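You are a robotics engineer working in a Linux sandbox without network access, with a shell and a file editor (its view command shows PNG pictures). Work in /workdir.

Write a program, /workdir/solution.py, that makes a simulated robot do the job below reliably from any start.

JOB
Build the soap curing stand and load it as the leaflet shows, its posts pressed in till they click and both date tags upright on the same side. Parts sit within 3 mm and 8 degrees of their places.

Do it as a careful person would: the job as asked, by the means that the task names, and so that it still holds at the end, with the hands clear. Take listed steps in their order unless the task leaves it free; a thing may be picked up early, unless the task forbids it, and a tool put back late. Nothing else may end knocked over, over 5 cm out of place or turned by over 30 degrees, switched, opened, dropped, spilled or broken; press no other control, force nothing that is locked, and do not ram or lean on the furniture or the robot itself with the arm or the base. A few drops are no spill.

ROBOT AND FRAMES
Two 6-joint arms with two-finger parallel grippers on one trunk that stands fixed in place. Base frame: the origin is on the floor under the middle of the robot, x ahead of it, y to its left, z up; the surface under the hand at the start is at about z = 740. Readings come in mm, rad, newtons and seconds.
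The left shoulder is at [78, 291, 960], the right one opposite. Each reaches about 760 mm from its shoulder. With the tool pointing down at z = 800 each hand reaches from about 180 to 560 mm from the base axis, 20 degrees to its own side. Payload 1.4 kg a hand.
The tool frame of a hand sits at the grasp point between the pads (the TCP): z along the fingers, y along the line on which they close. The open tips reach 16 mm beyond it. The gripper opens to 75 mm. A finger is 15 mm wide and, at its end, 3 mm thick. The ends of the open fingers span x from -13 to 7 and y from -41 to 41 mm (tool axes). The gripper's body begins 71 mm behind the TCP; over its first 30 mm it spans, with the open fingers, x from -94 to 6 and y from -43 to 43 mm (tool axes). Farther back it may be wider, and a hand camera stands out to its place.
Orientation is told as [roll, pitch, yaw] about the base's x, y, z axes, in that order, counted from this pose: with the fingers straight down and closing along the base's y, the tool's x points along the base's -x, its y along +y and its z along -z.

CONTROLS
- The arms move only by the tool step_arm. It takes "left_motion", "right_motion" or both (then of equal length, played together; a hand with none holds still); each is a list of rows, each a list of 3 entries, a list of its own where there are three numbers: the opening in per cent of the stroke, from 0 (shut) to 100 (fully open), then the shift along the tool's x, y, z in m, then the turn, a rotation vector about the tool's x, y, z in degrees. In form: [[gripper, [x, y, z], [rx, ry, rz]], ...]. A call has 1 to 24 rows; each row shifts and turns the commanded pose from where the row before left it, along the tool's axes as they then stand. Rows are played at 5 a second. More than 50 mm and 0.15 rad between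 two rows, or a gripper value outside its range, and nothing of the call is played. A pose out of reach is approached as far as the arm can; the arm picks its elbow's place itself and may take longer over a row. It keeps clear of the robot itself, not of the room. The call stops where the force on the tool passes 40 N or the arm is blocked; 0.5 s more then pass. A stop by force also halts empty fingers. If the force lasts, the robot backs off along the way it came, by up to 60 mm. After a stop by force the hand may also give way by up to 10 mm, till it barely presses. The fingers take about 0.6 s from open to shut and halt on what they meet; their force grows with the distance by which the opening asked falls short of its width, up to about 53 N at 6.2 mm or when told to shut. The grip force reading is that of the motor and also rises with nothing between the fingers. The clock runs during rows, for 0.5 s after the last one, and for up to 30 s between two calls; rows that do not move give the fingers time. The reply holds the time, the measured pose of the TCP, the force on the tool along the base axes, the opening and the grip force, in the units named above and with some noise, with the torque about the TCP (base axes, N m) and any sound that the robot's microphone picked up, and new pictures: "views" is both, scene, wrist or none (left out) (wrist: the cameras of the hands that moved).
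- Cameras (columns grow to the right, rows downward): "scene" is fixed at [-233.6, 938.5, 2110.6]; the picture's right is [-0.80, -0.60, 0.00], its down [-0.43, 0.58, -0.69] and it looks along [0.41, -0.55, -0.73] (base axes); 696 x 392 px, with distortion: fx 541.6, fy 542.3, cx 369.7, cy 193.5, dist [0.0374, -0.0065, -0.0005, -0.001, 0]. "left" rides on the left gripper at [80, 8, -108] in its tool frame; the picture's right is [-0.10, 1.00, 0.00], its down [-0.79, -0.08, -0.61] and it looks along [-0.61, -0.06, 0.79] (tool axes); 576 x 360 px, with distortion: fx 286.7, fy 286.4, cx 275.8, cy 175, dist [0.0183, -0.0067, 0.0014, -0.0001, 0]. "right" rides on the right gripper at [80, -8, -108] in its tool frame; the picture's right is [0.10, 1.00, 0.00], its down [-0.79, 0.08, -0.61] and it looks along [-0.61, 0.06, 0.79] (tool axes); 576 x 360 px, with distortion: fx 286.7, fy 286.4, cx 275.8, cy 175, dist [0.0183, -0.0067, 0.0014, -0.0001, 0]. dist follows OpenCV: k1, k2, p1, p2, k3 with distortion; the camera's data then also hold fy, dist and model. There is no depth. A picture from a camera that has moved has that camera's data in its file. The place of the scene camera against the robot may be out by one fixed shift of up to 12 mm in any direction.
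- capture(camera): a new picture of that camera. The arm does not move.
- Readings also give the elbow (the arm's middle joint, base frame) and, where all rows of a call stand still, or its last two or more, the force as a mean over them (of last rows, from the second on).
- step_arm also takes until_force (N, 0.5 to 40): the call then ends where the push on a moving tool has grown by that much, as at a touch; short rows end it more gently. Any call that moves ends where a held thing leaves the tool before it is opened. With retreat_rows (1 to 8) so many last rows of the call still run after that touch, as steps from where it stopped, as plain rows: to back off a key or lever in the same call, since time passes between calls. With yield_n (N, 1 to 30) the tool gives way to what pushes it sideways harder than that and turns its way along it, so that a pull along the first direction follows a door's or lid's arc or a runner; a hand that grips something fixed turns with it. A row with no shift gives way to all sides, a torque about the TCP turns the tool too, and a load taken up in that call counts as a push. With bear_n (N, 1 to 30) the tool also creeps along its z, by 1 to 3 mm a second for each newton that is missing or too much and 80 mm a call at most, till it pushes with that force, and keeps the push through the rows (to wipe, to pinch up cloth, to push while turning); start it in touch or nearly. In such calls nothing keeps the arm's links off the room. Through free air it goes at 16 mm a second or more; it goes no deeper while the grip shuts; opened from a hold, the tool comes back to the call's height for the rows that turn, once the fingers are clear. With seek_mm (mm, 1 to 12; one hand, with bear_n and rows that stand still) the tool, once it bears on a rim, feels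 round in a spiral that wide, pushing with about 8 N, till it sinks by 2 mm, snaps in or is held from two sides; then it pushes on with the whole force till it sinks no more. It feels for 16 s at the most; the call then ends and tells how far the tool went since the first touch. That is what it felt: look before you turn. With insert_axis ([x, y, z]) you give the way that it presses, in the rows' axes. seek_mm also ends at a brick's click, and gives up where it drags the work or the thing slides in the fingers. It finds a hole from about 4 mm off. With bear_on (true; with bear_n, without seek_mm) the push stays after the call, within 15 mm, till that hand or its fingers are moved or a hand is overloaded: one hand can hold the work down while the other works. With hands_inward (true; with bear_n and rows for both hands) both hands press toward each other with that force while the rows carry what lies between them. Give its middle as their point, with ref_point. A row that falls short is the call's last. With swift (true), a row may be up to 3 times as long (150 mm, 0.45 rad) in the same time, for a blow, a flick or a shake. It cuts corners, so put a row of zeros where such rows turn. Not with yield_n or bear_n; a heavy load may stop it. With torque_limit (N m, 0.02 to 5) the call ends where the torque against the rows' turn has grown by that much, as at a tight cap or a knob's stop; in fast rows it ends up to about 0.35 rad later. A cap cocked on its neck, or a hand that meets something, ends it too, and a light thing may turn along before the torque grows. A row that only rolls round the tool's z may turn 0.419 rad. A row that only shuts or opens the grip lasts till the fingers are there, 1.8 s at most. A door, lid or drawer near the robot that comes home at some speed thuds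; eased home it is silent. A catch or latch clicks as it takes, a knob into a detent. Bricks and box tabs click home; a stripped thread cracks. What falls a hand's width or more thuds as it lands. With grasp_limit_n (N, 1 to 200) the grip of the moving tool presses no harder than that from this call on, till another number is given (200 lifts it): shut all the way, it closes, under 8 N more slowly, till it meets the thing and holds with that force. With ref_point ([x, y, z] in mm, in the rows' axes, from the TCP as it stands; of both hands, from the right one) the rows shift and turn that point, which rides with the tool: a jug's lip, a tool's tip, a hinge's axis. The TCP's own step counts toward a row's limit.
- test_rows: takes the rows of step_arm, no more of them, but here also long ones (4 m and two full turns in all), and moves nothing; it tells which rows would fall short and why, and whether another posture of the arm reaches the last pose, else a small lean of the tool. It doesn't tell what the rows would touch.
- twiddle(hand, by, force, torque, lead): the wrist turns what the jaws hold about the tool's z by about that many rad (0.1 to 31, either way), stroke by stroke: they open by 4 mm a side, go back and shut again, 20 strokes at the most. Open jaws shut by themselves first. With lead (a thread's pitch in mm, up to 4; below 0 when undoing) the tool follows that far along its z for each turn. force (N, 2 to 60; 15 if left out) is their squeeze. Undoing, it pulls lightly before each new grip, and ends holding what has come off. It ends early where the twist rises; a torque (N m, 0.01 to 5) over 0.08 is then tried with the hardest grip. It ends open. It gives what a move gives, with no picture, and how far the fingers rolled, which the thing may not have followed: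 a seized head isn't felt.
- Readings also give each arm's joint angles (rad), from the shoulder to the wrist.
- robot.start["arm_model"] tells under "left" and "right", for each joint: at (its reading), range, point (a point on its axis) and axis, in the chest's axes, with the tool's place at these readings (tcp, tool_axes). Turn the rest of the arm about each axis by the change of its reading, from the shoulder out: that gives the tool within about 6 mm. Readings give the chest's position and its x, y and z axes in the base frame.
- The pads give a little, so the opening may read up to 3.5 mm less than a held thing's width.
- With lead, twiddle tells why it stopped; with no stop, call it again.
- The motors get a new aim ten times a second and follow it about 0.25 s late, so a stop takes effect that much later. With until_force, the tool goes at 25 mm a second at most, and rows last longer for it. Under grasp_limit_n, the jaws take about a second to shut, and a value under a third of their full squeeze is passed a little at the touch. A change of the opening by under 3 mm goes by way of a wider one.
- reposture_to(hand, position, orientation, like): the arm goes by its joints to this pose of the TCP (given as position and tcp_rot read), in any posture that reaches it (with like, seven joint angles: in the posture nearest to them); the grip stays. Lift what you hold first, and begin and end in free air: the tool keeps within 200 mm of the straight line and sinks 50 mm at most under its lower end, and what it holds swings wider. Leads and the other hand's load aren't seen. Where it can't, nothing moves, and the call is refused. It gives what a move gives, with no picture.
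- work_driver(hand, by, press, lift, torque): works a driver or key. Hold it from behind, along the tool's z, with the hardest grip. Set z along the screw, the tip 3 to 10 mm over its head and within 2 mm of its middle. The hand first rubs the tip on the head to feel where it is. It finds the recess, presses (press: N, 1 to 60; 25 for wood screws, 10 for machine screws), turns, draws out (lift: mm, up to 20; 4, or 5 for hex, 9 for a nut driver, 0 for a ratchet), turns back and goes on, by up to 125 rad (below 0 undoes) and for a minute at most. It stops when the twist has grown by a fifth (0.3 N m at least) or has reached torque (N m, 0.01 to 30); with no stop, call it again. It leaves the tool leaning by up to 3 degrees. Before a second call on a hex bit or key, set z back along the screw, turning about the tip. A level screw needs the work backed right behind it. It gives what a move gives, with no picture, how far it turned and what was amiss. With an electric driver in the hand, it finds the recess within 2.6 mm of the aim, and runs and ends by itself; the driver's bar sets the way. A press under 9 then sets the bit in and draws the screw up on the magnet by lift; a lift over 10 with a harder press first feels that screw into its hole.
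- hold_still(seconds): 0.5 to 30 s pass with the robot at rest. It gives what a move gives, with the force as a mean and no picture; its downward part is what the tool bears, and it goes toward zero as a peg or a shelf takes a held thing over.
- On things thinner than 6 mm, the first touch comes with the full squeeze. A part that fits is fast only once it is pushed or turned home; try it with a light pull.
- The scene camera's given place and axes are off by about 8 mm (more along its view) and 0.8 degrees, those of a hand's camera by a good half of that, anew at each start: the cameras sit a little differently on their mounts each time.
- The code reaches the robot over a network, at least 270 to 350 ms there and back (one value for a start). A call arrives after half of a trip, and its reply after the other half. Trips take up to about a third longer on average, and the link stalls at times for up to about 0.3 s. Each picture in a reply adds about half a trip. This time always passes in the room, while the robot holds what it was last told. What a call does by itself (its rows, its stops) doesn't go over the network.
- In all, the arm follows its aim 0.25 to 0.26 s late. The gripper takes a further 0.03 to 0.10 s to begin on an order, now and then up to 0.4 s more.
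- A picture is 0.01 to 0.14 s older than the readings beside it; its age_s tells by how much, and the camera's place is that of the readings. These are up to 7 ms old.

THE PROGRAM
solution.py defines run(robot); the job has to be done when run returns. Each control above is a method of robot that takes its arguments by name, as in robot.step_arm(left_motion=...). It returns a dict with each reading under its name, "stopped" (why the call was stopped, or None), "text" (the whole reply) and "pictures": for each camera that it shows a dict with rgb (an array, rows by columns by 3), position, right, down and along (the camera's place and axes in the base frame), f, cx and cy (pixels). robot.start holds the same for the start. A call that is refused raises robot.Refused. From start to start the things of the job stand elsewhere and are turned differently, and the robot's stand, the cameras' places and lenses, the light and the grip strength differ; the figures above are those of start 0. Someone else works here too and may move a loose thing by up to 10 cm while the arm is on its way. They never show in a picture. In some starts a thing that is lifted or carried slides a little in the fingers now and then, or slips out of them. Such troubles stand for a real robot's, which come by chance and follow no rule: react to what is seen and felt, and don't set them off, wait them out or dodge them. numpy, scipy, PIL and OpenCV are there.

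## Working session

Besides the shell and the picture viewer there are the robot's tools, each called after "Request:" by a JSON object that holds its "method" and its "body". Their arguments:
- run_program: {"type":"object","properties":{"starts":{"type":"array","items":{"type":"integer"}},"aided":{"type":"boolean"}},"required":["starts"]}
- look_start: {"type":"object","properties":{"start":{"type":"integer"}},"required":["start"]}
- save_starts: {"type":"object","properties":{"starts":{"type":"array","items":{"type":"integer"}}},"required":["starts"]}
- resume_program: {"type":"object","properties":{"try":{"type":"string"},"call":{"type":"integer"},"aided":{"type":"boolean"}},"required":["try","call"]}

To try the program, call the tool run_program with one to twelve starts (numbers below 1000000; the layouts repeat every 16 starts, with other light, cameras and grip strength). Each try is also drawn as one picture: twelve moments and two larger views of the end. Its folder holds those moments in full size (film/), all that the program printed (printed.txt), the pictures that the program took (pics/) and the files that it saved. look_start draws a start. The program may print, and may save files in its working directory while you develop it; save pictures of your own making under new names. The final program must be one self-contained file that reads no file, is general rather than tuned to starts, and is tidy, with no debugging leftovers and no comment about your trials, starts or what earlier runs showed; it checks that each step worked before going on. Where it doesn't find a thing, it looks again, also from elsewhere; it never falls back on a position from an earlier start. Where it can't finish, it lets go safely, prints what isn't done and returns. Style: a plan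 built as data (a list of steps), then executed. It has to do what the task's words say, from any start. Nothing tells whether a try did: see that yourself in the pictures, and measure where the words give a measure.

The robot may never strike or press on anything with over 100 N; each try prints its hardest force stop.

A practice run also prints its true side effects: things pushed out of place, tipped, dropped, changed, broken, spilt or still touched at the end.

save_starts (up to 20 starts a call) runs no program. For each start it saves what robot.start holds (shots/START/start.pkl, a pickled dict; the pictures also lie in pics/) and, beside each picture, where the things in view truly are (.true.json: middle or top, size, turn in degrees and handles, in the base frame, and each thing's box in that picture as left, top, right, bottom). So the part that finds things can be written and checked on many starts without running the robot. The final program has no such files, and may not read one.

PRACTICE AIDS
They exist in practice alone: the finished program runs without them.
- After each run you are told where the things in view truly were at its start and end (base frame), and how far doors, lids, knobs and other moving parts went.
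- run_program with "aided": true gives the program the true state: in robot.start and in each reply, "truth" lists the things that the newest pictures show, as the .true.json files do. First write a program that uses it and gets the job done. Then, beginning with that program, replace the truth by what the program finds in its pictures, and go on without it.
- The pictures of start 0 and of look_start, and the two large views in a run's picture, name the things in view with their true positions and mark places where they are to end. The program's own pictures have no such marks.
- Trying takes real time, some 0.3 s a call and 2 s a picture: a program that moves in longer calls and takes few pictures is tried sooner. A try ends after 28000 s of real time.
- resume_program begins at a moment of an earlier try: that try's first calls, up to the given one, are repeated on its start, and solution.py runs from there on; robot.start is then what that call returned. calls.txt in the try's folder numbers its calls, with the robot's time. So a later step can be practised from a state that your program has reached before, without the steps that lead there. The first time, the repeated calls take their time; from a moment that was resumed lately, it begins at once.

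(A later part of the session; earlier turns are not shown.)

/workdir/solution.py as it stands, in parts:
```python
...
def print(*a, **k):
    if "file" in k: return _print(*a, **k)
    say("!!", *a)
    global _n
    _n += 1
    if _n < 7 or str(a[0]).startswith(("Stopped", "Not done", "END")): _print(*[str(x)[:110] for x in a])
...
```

```bash
cd /workdir && wc -l src/*.py && cat src/80_job.py
```

```text
    98 src/10_geometry.py
   206 src/20_arm.py
   128 src/25_shapes.py
   280 src/30_picture.py
   165 src/40_trays.py
   251 src/45_search.py
   149 src/50_room.py
   341 src/60_planner.py
   353 src/70_scene.py
   469 src/80_job.py
    42 src/90_plan.py
  2482 total


# ------------------------------------------------------------------------- moving things

SQUEEZE = {"soap": 40, "tag": 40, "post": 50, "deck": 50}
# How exactly a thing has to meet its seat, along its x and y axes, and how deep the seats are.
PLAY = {"soap": (0.8, 0.8), "tag": (0.5, 1.6), "post": (0.6, 0.6), "deck": (1.2, 1.2)}
SEAT_DEPTH, ABOVE_SOAPS = 12.0, 58.0
# Slips in the fingers to look for while less than a share of the edges agrees: down, ahead and round.
SLIPS = ((0.8, range(-10, 26, 5), range(-12, 25, 6), (0,)),
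         (0.6, (-10, 0, 10, 20), (-24, -12, 0, 12, 24), range(-48, 49, 12)))
# Upright forces in N that are more than the joints' friction.
TOUCH_FORCE, JAM_FORCE, DRAG_FORCE = 4.5, 11.0, 16.0
# So many moves may be made without a further part coming into its place.
PATIENCE = 14


class Handling:
    """One move: takes a thing and leaves it in its seat, or on the table."""

    def __init__(self, scene, move):
        self.scene, self.move, self.arm, self.thing = scene, move, move.arm, move.thing
        self.target, self.anchor, self.depth = move.target, move.arm.hold, SEAT_DEPTH
        self.between_soaps = bool(move.seat) and move.thing.kind == "tag"
        if move.seat:
            self.tray = scene.trays[move.seat.tray]
            self.in_tray = inverse(self.tray.pose) @ move.target
            self.depth -= self.in_tray[2, 3] - move.seat.offset[2]

    def carry_out(self):
        """The deck hides the base once it is held, so the base is sighted before."""
        if self.move.grasp.width == 0:
            self.drag()
            return
        if self.thing.kind == "deck" and self.move.seat and not self.arm.load:
            self.scene.go(self.arm, shift(LIFT * Z) @ self.target @ self.move.grasp.pose)
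            self.aim(self.arm.look())
        if self.arm.load or self.take():
            self.scene.go(self.arm, self.lookout())
            if self.move.seat:
                self.insert()
            else:
                self.lower()
            self.leave()

    def grasp_pose(self):
        return swung(self.thing, self.move.askew) @ self.move.grasp.pose

    def widest_opening(self):
        """The fingers open wider than they must where there is room."""
        least, obstacles = opening_for(self.move.grasp.width, self.move.askew), self.scene.obstacles(self.thing)
        joints = self.arm.solve(approach_poses(self.grasp_pose())[:3])[0]
        gaps = [obstacles.clearance(self.arm, joints, hand_balls(min(STROKE, least + more))).min() for more in (0, 6, 12)]
        return min(STROKE, least + 6 * sum(gap > min(7, gaps[0] - 0.1) for gap in gaps[1:]))

    def approach(self, pose):
        """Moves gently to a pose. The joints' friction may stop the move, but not twice at one spot."""
        arm = self.arm
        for part in (1, 1, 0.7, 0.7, 0.7):
            before = arm.pose
            stopped = arm.slide(before @ twist(part * difference(before, pose)), pace=5, until_force=18)
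            if apart(arm.pose, pose)[0] < 4:
                return
            if arm.force[2] > TOUCH_FORCE or stopped and apart(before, arm.pose)[0] < 3:
                break
        arm.slide(backed(arm.pose, RETREAT), pace=8)
        raise Trouble(f"the fingers met something at the {self.thing.name}")

    def bear_down(self, depths, force):
        """Aims the fingers deeper and deeper below the grasp, till they are borne with a force."""
        for depth in depths:
            if self.arm.slide(shift(-depth * Z) @ self.grasp_pose(), pace=3, onward=True) or self.arm.force[2] > force:
                break

    def take(self):
        """Grips the thing and lifts it. Returns False if it stands otherwise than the move was planned for."""
        arm, thing, grasp, planned = self.arm, self.thing, self.move.grasp, self.thing.pose
        arm.opening = self.widest_opening()
        self.scene.go(arm, backed(self.grasp_pose(), BACK_OFF))
        self.scene.confirm(arm.look(), thing)
        distance, angle = apart(planned, thing.pose)
        if distance > 9 or angle > 8:
            return False
        if arm.opening - grasp.width < 9:
            self.approach(backed(self.grasp_pose(), 34))
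            self.scene.confirm(arm.look(), thing)
            arm.settle(backed(self.grasp_pose(), 30), 16 * Z, 0.7)
        if thing.kind == "tag" and grasp.width > 6:
            self.approach(shift(6 * Z) @ self.grasp_pose())
            arm.slide(shift(3 * Z) @ self.grasp_pose())
            self.bear_down((0, 3, 6, 9), TOUCH_FORCE + 2)
            astray = np.zeros(6)
        else:
            self.approach(self.grasp_pose())
            astray = difference(self.grasp_pose(), arm.pose) * (1, 0, 1, 0, 1, 0)
        arm.grip(0, SQUEEZE[thing.kind])
        if not max(0.8, grasp.width - 4.5) < arm.width < grasp.width + 3:
            self.give_up_grip("was not gripped well")
        self.anchor = inverse(grasp.pose @ twist(astray))
        arm.load, arm.hold, arm.span = thing, self.anchor, arm.width
        thing.seat, thing.vouched, thing.has_lain = None, False, thing.has_lain or thing.pose[2, 2] < 0.8
        self.lift()
        return True

    def lift(self):
        """Lifts the gripped thing. If it is jammed where it stands, it is let go for a new grip."""
        arm, thing, rest = self.arm, self.thing, self.arm.pose
        arm.slide(shift(LIFT * Z) @ rest, pace=7)
        if arm.force[2] < -JAM_FORCE and (thing.kind == "tag" or thing.has_lain or not thing.failures):
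            arm.load = None
            arm.slide(rest, pace=4, onward=True)
            self.give_up_grip("is jammed")

    def give_up_grip(self, reason):
        self.arm.grip(opening_for(self.move.grasp.width, self.move.askew))
        self.arm.slide(backed(self.arm.pose, BACK_OFF), pace=10)
        self.scene.mislay(self.thing)
        raise Trouble(f"the {self.thing.name} {reason}")

    def sight_load(self, picture):
        """Finds how the thing sits in the fingers, in which it may have slid or swung. A soap seldom swings.

        A tag is seen on edge and would fit nearly as well farther along the view, so it is taken to slide down only.
        """
        arm, thing, tool = self.arm, self.thing, picture.tool
        model, held = Thing(thing.kind, thing.colour, None, gripped=True), tool @ self.anchor
        prior, reaches = spread((2, 0.5, 2), (1, 2, 1), tool[:3, :3]), (8, 6, 4, 3, 2, 2)
        near = [other for other in self.scene.others(thing) if other.kind in TRAY_TOP or other.seat]
        ahead = unit(np.cross(tool[:3, 1], Z))

        def worth(fit):
            model.pose, (distance, angle) = fit.pose, apart(held, fit.pose)
            change = np.clip(2 * distance + angle - 4, 0, 10) + 0.4 * distance + 0.8 * angle
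            slid = carry(fit.pose @ inverse(held), tool[:3, 3]) - tool[:3, 3]
            change += 3 * np.clip(angle - 4, 0, 8) * (thing.kind == "soap")
            change += (1.5 * norm(slid[:2]) + 2 * max(slid[2], 0)) * (thing.kind == "tag")
            agreed = fit.support / (max(fit.samples, 0.6 * first.samples) + 10) * (fit.samples > 22)
            return 130 * agreed + 40 * filling([picture], model, near) - change

        fit = first = fit_edges([picture], model, held, prior, reaches, near)
        in_view = fit.samples > 22
        for enough, *slips in SLIPS:
            if in_view and share(fit) < enough - 0.2 * (thing.kind == "deck"):
                starts = [shift(side * ahead - drop * Z) @ tool @ turn(Y, swing) @ self.anchor
                          for drop, side, swing in itertools.product(*slips)]
                fit = max([fit] + [fit_edges([picture], model, start, prior, reaches, near) for start in starts], key=worth)
        if in_view and share(fit) > 0.36:
            if max(apart(held, fit.pose)) > 3:
                fit = fit_edges([picture], model, fit.pose, prior, reaches[2:], near)
                self.anchor = inverse(tool) @ fit.pose
            arm.hold = inverse(tool) @ fit.pose
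        thing.pose = tool @ arm.hold
        return fit

    def aim(self, picture):
        """Finds the seat as this picture has it, if it shows enough of the tray."""
        seen = self.scene.sight_tray(picture, self.tray, self.target @ inverse(self.in_tray))
        if seen is not None:
            lengthwise = self.scene.soaps_astray(picture, self.tray, seen) if self.between_soaps else 0
            self.target = seen @ shift(lengthwise * Y) @ self.in_tray
        return seen is not None

    def sight(self):
        """Looks at load and seat. A tag's corners only show from above the soaps."""
        picture = self.arm.look()
        self.thing.pose = picture.tool @ self.arm.hold
        if not self.between_soaps or self.height() > ABOVE_SOAPS - 14:
            self.sight_load(picture)
        if self.move.seat and self.thing.kind != "deck":
            self.aim(picture)

    def tool_at(self, height, offset=(0, 0)):
        """The tool's pose when the thing is so high above its target."""
        return shift(np.r_[offset, height]) @ self.target @ inverse(self.arm.hold)

    def height(self):
        return (self.arm.pose @ self.arm.hold)[2, 3] - self.target[2, 3]

    def aside(self):
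        return norm((self.arm.pose @ self.arm.hold - self.target)[:2, 3])

    def sink(self, height):
        """Moves straight down or up to a height. Returns how far the thing stays above it."""
        arm = self.arm
        aimed = (arm.aim @ arm.hold)[2, 3] - self.target[2, 3]
        arm.slide(shift((height - aimed) * Z) @ arm.aim, pace=3.5, onward=True)
        return self.height() - height

    def lookout(self):
        """The tool's pose for the first look. Above the soaps it is drawn in a little if the arm is at its limit."""
        if not self.between_soaps:
            return self.tool_at(LIFT)
        room = self.arm.solve(self.tool_at(ABOVE_SOAPS))[1]
        return self.tool_at(ABOVE_SOAPS, (np.clip(room - 14, -10, 0), 0))

    def check_room(self):
        """Makes sure that the hand can still bring the thing to its target, as it now holds it."""
        joints, room = self.arm.solve(np.array([self.tool_at(0), self.tool_at(LIFT)]))
        gap = self.scene.obstacles(self.thing).clearance(self.arm, joints, hand_balls(self.arm.width)).min()
        if room.min() < -6 or gap < -3:
            self.sink(max(LIFT, self.height()))
            raise Trouble(f"the {self.thing.name} has moved too far in the fingers")

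    def line_up(self):
        """Brings the thing upright above its target, however it has come to sit in the fingers."""
        if self.between_soaps:
            if self.height() < ABOVE_SOAPS - 14:
                self.arm.slide(self.lookout(), pace=6)
            self.sight()
            self.check_room()
            self.arm.settle(shift(-4 * Z) @ self.lookout(), self.foot(), 1.5)
            self.arm.slide(self.tool_at(LIFT), pace=5)
        for _ in range(3):
            self.sight()
            distance, angle = apart(self.tool_at(self.height()), self.arm.pose)
            if distance < 6 and angle < 4:
                return
            self.check_room()
            if self.height() < LIFT - 10:
                self.sink(LIFT)
            self.arm.slide(self.tool_at(LIFT - 4), pace=6)

    def foot(self):
        """The lowest point of the held thing, in the tool frame."""
        return carry(self.arm.hold, -FOOT[self.thing.kind] * self.target[2, :3])

    def insert(self):
        """Lowers the thing into its seat. Where it meets the rim, it looks again and tries beside."""
        arm, thing, play = self.arm, self.thing, PLAY[self.thing.kind]
        self.line_up()
        for attempt in range(11 if thing.kind == "soap" else 18):
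            offset = self.target[:2, :2] @ (spokes(8)[attempt * 3 % 8, :2] * play) * max(0, attempt - 1) ** 0.5
            arm.settle(self.tool_at(self.depth + 3.5, offset), self.foot(), np.mean(play))
            if self.push_home():
                self.check_click()
                return
            self.sink(self.depth + 4)
            if attempt % 4 == 3 or max(apart(self.tool_at(self.height(), offset), arm.pose)) > 6:
                self.sink(LIFT)
                self.line_up()
        self.sink(LIFT)
        raise Trouble(f"the {thing.name} does not go into its place")

    def push_home(self):
        """Lowers the thing by steps. Where it stays behind, a look tells the rim from the seat.

        A post has to click, or to stand the hardest push at its full depth.
        """
        arm, post = self.arm, self.thing.kind == "post"
        arm.heard, lag = "", 2.8 + max(0, 3 - arm.solve(arm.pose)[1] / 10)
        for height in self.depth - np.array((5, 10, 15, 21, 27) if post else (5, 10, 15, 19)):
            self.sink(height)
            if post and "snap" in arm.heard:
                return True
            borne = arm.force[2] > TOUCH_FORCE or height < self.depth - 5
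            if borne and self.height() > max(height, 0) + lag:
                self.sight()
                if self.height() > (0.55 if self.between_soaps else 0.7) * self.depth or post and self.aside() > 5:
                    return False
            if height < 0 and self.height() < 3.6 and self.is_deep() and not post:
                break
        if not post:
            self.sight()
        elif self.aside() > 4 or arm.force[2] < TOUCH_FORCE:
            return False
        return self.is_deep() and apart(self.target, arm.pose @ arm.hold)[1] < 6

    def is_deep(self):
        """Whether the thing is well below the rim of its seat. A tag seems the deeper the harder it is pressed."""
        give = max(0, self.arm.force[2]) / 4 * self.between_soaps
        return self.height() < min(4, self.depth - 3.5 - give)

    def check_click(self):
        """A post that has lain and goes in without a click is the wrong way up. It is drawn out again."""
        arm, thing = self.arm, self.thing
        if thing.kind == "post" and thing.has_lain and "snap" not in arm.heard:
            self.sink(LIFT)
            arm.hold = arm.hold @ turn(X, 180)
            raise Trouble("the post gives no click")
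        self.scene.pressed.add(self.move.seat)

    def lower(self):
        """Lowers the thing till the table bears it."""
        self.line_up()
        for height in (3, -3, -7, -11):
            if self.sink(height) > 2.5 and height < 0:
                break

    def leave(self):
        """Lets go, backs off and checks that the thing stands as it should."""
        arm, thing, seat = self.arm, self.thing, self.move.seat
        if (arm.pose - arm.aim)[2, 3] > 4.5:
            self.sink(self.height() - 2)
        astray = (arm.pose @ arm.hold - self.target)[:3, 3] * (1, 1, 0)
        thing.pose, thing.seat, arm.load = shift(astray) @ self.target, seat, None
        if seat:
            self.scene.snap(thing, seat)
            self.target = self.target @ inverse(self.in_tray) @ inverse(self.tray.pose) @ thing.pose
            self.in_tray = inverse(self.tray.pose) @ thing.pose
        arm.grip(release_for(self.move.grasp.width))
        arm.slide(backed(arm.pose, RETREAT), pace=8)
        picture = arm.look()
        if not seat:
            self.scene.confirm(picture, thing)
            return
        if thing.kind != "deck":
            self.aim(picture)
        fit = fit_edges([picture], thing, self.target, spread(2, 2), (6, 4, 3, 2, 2), self.scene.others(thing))
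        if share(fit) < 0.45 or not self.scene.sits(Thing(thing.kind, thing.colour, fit.pose), seat, self.target):
            self.scene.inspect([thing])
        self.tray.vouched = False
        if not thing.seat:
            raise Trouble(f"the {thing.name} does not sit in its place")

    def drag(self):
        """Presses the fingertips on the thing and draws it along. What stands or leans falls over by that."""
        arm, thing = self.arm, self.thing
        way = shift(self.target[:3, 3] - thing.position)
        arm.opening = 0
        self.scene.go(arm, backed(self.grasp_pose(), BACK_OFF))
        self.scene.confirm(arm.look(), thing)
        self.approach(shift(8 * Z) @ self.grasp_pose())
        self.bear_down((4, 8, 12, 17, 23), DRAG_FORCE)
        arm.slide(way @ arm.aim, pace=4, onward=True)
        arm.slide(shift(LIFT * Z) @ arm.pose, pace=8)
        thing.pose, thing.failures, thing.vouched, thing.drags = way @ thing.pose, [], False, thing.drags + 1
        self.scene.mislay(thing)


class Job:
    """Works through the steps of a plan."""

    def __init__(self, robot, plan):
        self.scene = Scene(robot, [seat for step in plan for seat in step.seats])
        self.troubles = (Trouble, robot.Refused)

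    def open_seats(self, *steps):
        """The empty seats of the first of these steps that has any."""
        for step in steps:
            seats = [seat for seat in step.seats if all(thing.seat != seat for thing in self.scene.things)]
            if seats:
                return seats
        return []

    def planner(self, thing, without=(), grazing=False):
        others = [other for other in self.scene.others(thing) if other not in without]
        return Planner(self.scene.arms, self.scene.table, thing, others, grazing)

    def next_move(self, seats):
        """Shares the loose things out among the seats and chooses the move to make first."""
        scene, pairs, direct = self.scene, [], {}
        for arm in scene.arms:
            if arm.load:
                return self.onward_move(arm, seats)
        for kind, colour in sorted({seat[:2] for seat in seats}):
            own = [seat for seat in seats if seat[:2] == (kind, colour)]
            loose = [thing for thing in scene.things if (thing.kind, thing.colour, thing.seat) == (kind, colour, None)]
            for thing in loose:
                planner = self.planner(thing)
                for seat in own:
                    move = planner.move_to(seat, scene.seat_pose(seat), scene.active, True)
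                    far = 8 + norm(thing.position - scene.seat_pose(seat)[:3, 3]) / 300
                    direct[thing, seat] = (move.cost if move else far), move
            pairs += min((list(zip(things, own)) for things in itertools.permutations(loose, len(own))),
                         key=lambda share_out: sum(direct[pair][0] for pair in share_out))
        # Far posts go in first, since near ones would be in the way.
        pairs.sort(key=lambda pair: direct[pair][0] - (pair[1].kind == "post") * scene.seat_pose(pair[1])[0, 3] / 25)
        for thing, seat in pairs:
            cost, move = direct[thing, seat]
            if cost > REGRASP_COST:
                move = self.planner(thing).move_to(seat, scene.seat_pose(seat), scene.active, False)
            if len(thing.failures) > 3:
                move = self.planner(thing).drag_nearer() or move
            if move:
                return move
        for thing, seat in pairs:
            move = self.clearing_move(thing, seat) or self.planner(thing).drag_nearer()
            if move is None or move.thing.drags > 1:
                move = self.planner(thing, grazing=True).move_to(seat, scene.seat_pose(seat), scene.active, False) or move
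            if move:
                return move
        scene.inspect([pairs[0][0]])
        raise Trouble(f"the {pairs[0][0].name} can't be taken")

    def onward_move(self, arm, seats):
        """A move for a thing that is still held: to a seat, or else to the table for a new grip."""
        scene, thing = self.scene, arm.load
        thing.pose = arm.pose @ arm.hold
        planner = self.planner(thing)
        move = cheapest(planner.move_to(seat, scene.seat_pose(seat), arm, True)
                        for seat in seats if seat[:2] == (thing.kind, thing.colour))
        if move is None or thing.kind == "soap" or thing.kind == "deck" and len(thing.failures) % 2 == 0:
            move = planner.move_aside() or move or planner.move_aside(anyhow=True)
        if move is None:
            raise Trouble(f"there is no place for the {thing.name}")
        return move

    def clearing_move(self, thing, seat):
        """A move that takes away a loose soap which leaves the thing or the hand no room."""
        scene = self.scene
        loose = [other for other in scene.others(thing) if other.kind == "soap" and not other.seat]
        move = self.planner(thing, loose).move_to(seat, scene.seat_pose(seat), scene.active, False)
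        if move:
            tools = approach_poses(np.array([swung(thing, move.askew), move.target]) @ move.grasp.pose)
            joints = move.arm.solve(tools.reshape(-1, 4, 4))[0]
            balls = hand_balls(opening_for(move.grasp.width, move.askew))
            places = [thing.position, move.target[:3, 3]]
            for other in loose:
                gap = min(Obstacles([other]).clearance(move.arm, joints, balls).min(),
                          Obstacles([other]).gaps(carry(move.target, surface_points(thing))).min())
                aside = self.planner(other).move_aside(places + [other.position]) if gap < 3 else None
                if aside:
                    return aside
        return None

    def make(self, move):
        """Makes a move, and notes how the hand stood if it fails."""
        try:
            Handling(self.scene, move).carry_out()
        except Dropped:
            raise
        except self.troubles:
            move.thing.failures.append((move.arm, move.arm.pose))
            raise

    def attempt(self, action, *arguments):
        """The result of an action, or False if something went wrong in it."""
        try:
            return action(*arguments)
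        except self.troubles as trouble:
            print(f"Trying again: {trouble}")
            if isinstance(trouble, Dropped):
                self.scene.mislay(trouble.thing)
            return False

    def survey(self):
        self.scene.survey()
        return True

    def insist(self, action):
        """Tries an action a few times. Returns whether it has worked."""
        return any(self.attempt(action) for _ in range(4))

    def advance(self, steps):
        """Makes the next move for these steps. With none left, returns whether all is seen to be well."""
        scene = self.scene
        scene.find_lost()
        if self.open_seats(*steps):
            self.make(self.next_move(self.open_seats(*steps)))
            return False
        scene.inspect([thing for thing in scene.things if thing.seat in steps[-1].seats])
        return not self.open_seats(*steps)

    def work_off(self, steps):
        """Fills the seats of the last step, and any of the steps before that have come empty."""
        most, tries = 0, 0
        while not self.attempt(self.advance, steps):
            seated = sum(bool(thing.seat) for thing in self.scene.things)
            most, tries = max(most, seated), 0 if seated > most else tries + 1
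            if tries > PATIENCE:
                raise Hopeless("too many tries have failed")

    def withdraw(self):
        """Sets down what a hand may still hold, and takes the hands out of the way."""
        for arm in self.scene.arms:
            if arm.load:
                self.make(self.onward_move(arm, []))
        self.scene.park(self.scene.active)
        return True
```

```bash
cd /workdir && cat src/90_plan.py && cat src/50_room.py
```

```text
# ------------------------------------------------------------------------------ the plan

Step = namedtuple("Step", "title seats")


def pockets(tray, *colours):
    """A tray's six pockets from left to right, as seen from the side with the slot."""
    height = TRAY_TOP[tray] - POCKET_DEPTH + SOAP_HALF[2]
    return [Seat("soap", colour, tray, (0, y, height)) for colour, y in zip(colours, POCKETS_Y)]


def slot(tray, colour):
    return [Seat("tag", colour, tray, (SLOT_X, 0, TRAY_TOP[tray] - SLOT_DEPTH + TAG_HALF[2]))]


PLAN = [
    Step("stand the lower soaps in the base",
         pockets("base", "charcoal", "clay", "charcoal", "clay", "charcoal", "clay")),
    Step("put the blue tag into the base", slot("base", "blue")),
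    Step("press the four posts in till they click",
         [Seat("post", "wood", "base", (x, y, PLATE_TOP["base"] + POST_BODY / 2)) for x, y in HOLES.values()]),
    Step("set the deck on the posts, its slot above that of the base",
         [Seat("deck", "wood", "base", (0, 0, PLATE_TOP["base"] + POST_BODY))]),
    Step("stand the upper soaps in the deck",
         pockets("deck", "rose", "honey", "rose", "honey", "rose", "honey")),
    Step("put the orange tag into the deck", slot("deck", "orange")),
]


def run(robot):
    job = Job(robot, PLAN)
    try:
        if not job.insist(job.survey):
            raise Hopeless("the table could not be surveyed")
        for count in range(len(PLAN)):
            job.work_off(PLAN[:count + 1])
    except Hopeless as reason:
        print(f"Stopped: {reason}")
        print("Not done:", "; ".join(step.title for step in PLAN if job.open_seats(step)))
    job.insist(job.withdraw)
# ------------------------------------------------------------------------- keeping clear

def hand_balls(opening):
    """The hand as balls (x, y, z, radius) in the tool frame."""
    body = [(x, y, z, 13) for x in np.linspace(-83, -4, 5) for y in (-33, -11, 11, 33) for z in (-76, -96)]
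    motor = [(-44, 0, -122, 42), (-44, 0, -160, 42)]
    camera = [(87, 0, -117, 22)] + [(x, 0, -112, 10) for x in (18, 36, 54)]
    fingers = finger_points(opening)
    return np.vstack([np.c_[fingers, np.zeros(len(fingers))], body, motor, camera])


def surface_points(thing, spacing=14):
    """Points over the boxes of a thing, in its own frame."""
    points = []
    for centre, half in thing.shape.boxes:
        grid = np.array(list(itertools.product(*(np.linspace(-1, 1, 2 + int(2 * h / spacing)) for h in half))))
        points.append(centre + half * grid[abs(grid).max(1) == 1])
    return np.vstack(points)


class Obstacles:
    """Boxes to keep clear of. With grazing, the hand may brush the things."""

    def __init__(self, things, fixtures=(), grazing=False):
        self.things, self.grazing = things, grazing
        boxes = [(thing.pose @ shift(centre), np.maximum(half - 4 * grazing, 1))
                 for thing in things for centre, half in thing.shape.boxes]
        poses, halves = zip(*(boxes + list(fixtures)))
        self.poses, self.halves = np.array(poses), np.array(halves, float)
        self.extent = (abs(self.poses[:, :3, :3]) @ self.halves[..., None])[..., 0]

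    def gaps(self, points, radii=0.0, far=40.0):
        """How far each ball stays from the nearest box, up to far."""
        gaps = np.full(points.shape[:-1], far)
        radii = np.broadcast_to(radii, gaps.shape)
        cloud, centres = points.reshape(-1, 3), self.poses[:, :3, 3]
        away = np.maximum(cloud.min(0, initial=1e9) - centres, centres - cloud.max(0, initial=-1e9)) - self.extent
        some = away.max(1) < far + radii.max(initial=0)
        for pose, half, extent in zip(self.poses[some], self.halves[some], self.extent[some]):
            near = (abs(points - pose[:3, 3]) - extent).max(-1) < far + radii
            if near.any():
                beyond = abs((points[near] - pose[:3, 3]) @ pose[:3, :3]) - half
                gap = norm(np.maximum(beyond, 0)) + np.minimum(beyond.max(1), 0) - radii[near]
                gaps[near] = np.minimum(gaps[near], gap)
        return gaps

    def clearance(self, arm, joints, balls, far=12.0):
        """The smallest gap of the hand, wrist and forearm for each row of joint readings."""
        tools = arm.true(joints)
        points = balls[:, :3] @ np.swapaxes(tools[:, :3, :3], 1, 2) + tools[:, None, :3, 3]
        elbow, end, wrist = np.split(arm.chain.links(arm.true_joints(joints)), 3, axis=1)
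        forearm = end + (elbow - end) * np.array([[0], [0.25], [0.5], [0.75], [1]])
        motor = wrist + 58 * unit(np.cross(wrist - end, np.cross(Z, wrist - arm.chain.shoulder)))
        radii = np.r_[balls[:, 3], [45] * 5, 38]
        return self.gaps(np.concatenate([points, forearm, motor], 1), radii, far).min(1)


def nudged(arm, joints, step):
    """Joints that shift the tool by a step, as far as they can."""
    joints = arm.chain.solve(shift(step) @ arm.chain.forward(joints))[0]
    joints = joints + max(0, FOREARM_BEND + 0.45 - joints[2]) * np.array([0, -0.5, 1, -0.5, 0, 0])
    return np.clip(joints, JOINT_LOW + 0.07, JOINT_HIGH - 0.07)


def raised(arm, joints, height, pull):
    """Joints that take the tool up to a height and nearer to the shoulder."""
    position = arm.chain.forward(joints)[:3, 3]
    inward = unit((arm.chain.shoulder - position) * (1, 1, 0))
    return nudged(arm, joints, max(0, height - position[2]) * Z + pull * inward)


def eased(arm, corners, pace):
    """Joint readings along the corners, in rows that start and end gently, and the way gone.

    A nearly stretched arm goes slowly, since its elbow swings far for a short step.
    """
    fine = np.vstack([np.linspace(a, b, 30) for a, b in zip(corners, corners[1:])])
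    poses = arm.chain.forward(fine)
    turned = np.linalg.norm(np.diff(poses[:, :3, :3], axis=0), axis=(1, 2)) * 215
    gone = np.r_[0, np.cumsum(np.maximum(norm(np.diff(poses[:, :3, 3], axis=0)), turned))]
    paces = np.minimum(pace, np.minimum(12 + gone, 6 + 0.5 * (gone[-1] - gone)))
    paces, marks = np.minimum(paces, 7 + 0.5 * arm.chain.solve(poses)[1]), [0.0]
    while marks[-1] < gone[-1] or len(marks) == 1:
        marks.append(min(gone[-1], marks[-1] + np.interp(marks[-1], gone, paces)))
    return np.stack([np.interp(marks, gone, column) for column in fine.T], 1), np.array(marks)


# lack and cramp are the largest and the summed want of room on a way, worst its smallest gap against that at its ends.
Way = namedtuple("Way", "vias rows lack cramp worst")
# Heights of the ways to try, and how far they are drawn towards the shoulder.
LEVELS = ((880, 0), (920, 0), (960, 0), (960, 70), (985, 30), (1010, 0), (1010, 70), (1070, 100))


class Router:
    """Finds a way to the goal joints that keeps a hand and its load clear of things."""

    def __init__(self, arm, goal, obstacles, margin):
        self.arm, self.goal, self.obstacles, self.margin = arm, goal, obstacles, margin
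        self.balls = hand_balls(max(arm.width, arm.opening))
        if arm.load:
            points = carry(arm.hold, surface_points(arm.load))
            self.balls = np.vstack([self.balls, np.c_[points, np.zeros(len(points))]])

    def over(self, vias):
        """The way over some corners. The room that is wanted grows with the distance from its ends."""
        arm, margin = self.arm, self.margin
        rows, gone = eased(arm, [arm.joints, *vias, self.goal], 32 if arm.load else 40)
        gaps = self.obstacles.clearance(arm, np.vstack([rows, (rows[1:] + rows[:-1]) / 2]), self.balls, margin + 10.0)
        gone, first, last = np.r_[gone, (gone[1:] + gone[:-1]) / 2], gaps[0], gaps[len(rows) - 1]
        needed, ample = (np.minimum(first + slope * gone, last + slope * (gone.max() - gone)) for slope in (0.15, 0.35))
        return Way(vias, rows, (np.minimum(needed - 2, margin) - gaps).max(),
                   (np.minimum(ample, margin + 10) - gaps).clip(0).sum(), gaps.min() - min(first, last, 4))

    def lowest(self):
        """The lowest free way. A load goes by the highest one only if that is much freer than the others."""
        arm, ways = self.arm, [self.over([])]
        for height, pull in LEVELS:
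            if ways[-1].lack > 0:
                ways.append(self.over([raised(arm, end, height, pull) for end in (arm.joints, self.goal)]))
        if arm.load and len(ways) > len(LEVELS):
            ways[-1] = ways[-1]._replace(lack=ways[-1].lack + 4)
        way = min(ways, key=lambda way: way.lack)
        if way.worst < -3:
            raise Trouble("no free way")
        return way

    def careful(self, way, table):
        """Bends a way so that the load stays low and well inside the table's edges, where there is ample room."""
        def cost(way):
            places = self.arm.chain.forward(way.rows)[:, :3, 3]
            near_edge = table.inside(places, TABLE_X, TABLE_Y).clip(0) / (16 + 0.3 * (places[:, 2] - TABLE_Z))
            return np.exp(-near_edge ** 1.3).sum() + 0.03 * way.cramp + 0.015 * len(way.rows)

        def variants(vias, k):
            height, ahead = self.arm.chain.forward(vias[k])[2, 3], vias[k + 1] - vias[k]
            drop = np.clip(height - LEVELS[0][0], 0, 35) * Z
            for via in [nudged(self.arm, vias[k], step) for step in (40 * X, 40 * X - drop, -drop)] + [vias[k] + ahead / 3]:
                yield self.over([*vias[:k], via, *vias[k + 1:]])

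        if not way.vias:
            return way
        allowed, way = max(way.lack, 0), way._replace(vias=list(np.linspace(*way.vias, 4)))
        for _ in range(5):
            before = cost(way)
            for k in range(3):
                way = min([way] + [other for other in variants(way.vias, k) if other.lack <= allowed], key=cost)
            if cost(way) > before - 0.1:
                break
        return way
```

```bash
cd /workdir && cat src/*.py > solution.py && python -c "import solution; print('ok')" && grep -n -i -E "open\(|pickle|debug|trace|spy|truth|start [0-9]|print\(" solution.py; awk '{ if (length($0) > 130) print FILENAME": "FNR": "length($0) }' solution.py; head -30 solution.py; cp solution.py dev/solution_038.py; rm -rf dev/src_038; cp -r src dev/src_038
```

```text
ok
2402:            print(f"Trying again: {trouble}")
2480:        print(f"Stopped: {reason}")
2481:        print("Not done:", "; ".join(step.title for step in PLAN if job.open_seats(step)))
solution.py: 1107: 135
"""Builds the soap curing stand and loads it as the leaflet shows.

Lengths are in mm and poses are 4 x 4 matrices in the robot's base frame. Everything is
found with the two hand cameras. The job itself is the list PLAN at the end of the file.
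"""
import copy
import functools
import itertools
from collections import namedtuple

import cv2
import numpy as np


class Trouble(Exception):
    """Something did not work as it should."""


class Hopeless(Exception):
    """The job can't be finished."""


class Dropped(Trouble):
    """A held thing has left the fingers."""

    def __init__(self, thing):
        super().__init__(f"the {thing.name} slipped out of the fingers")
        self.thing = thing
```

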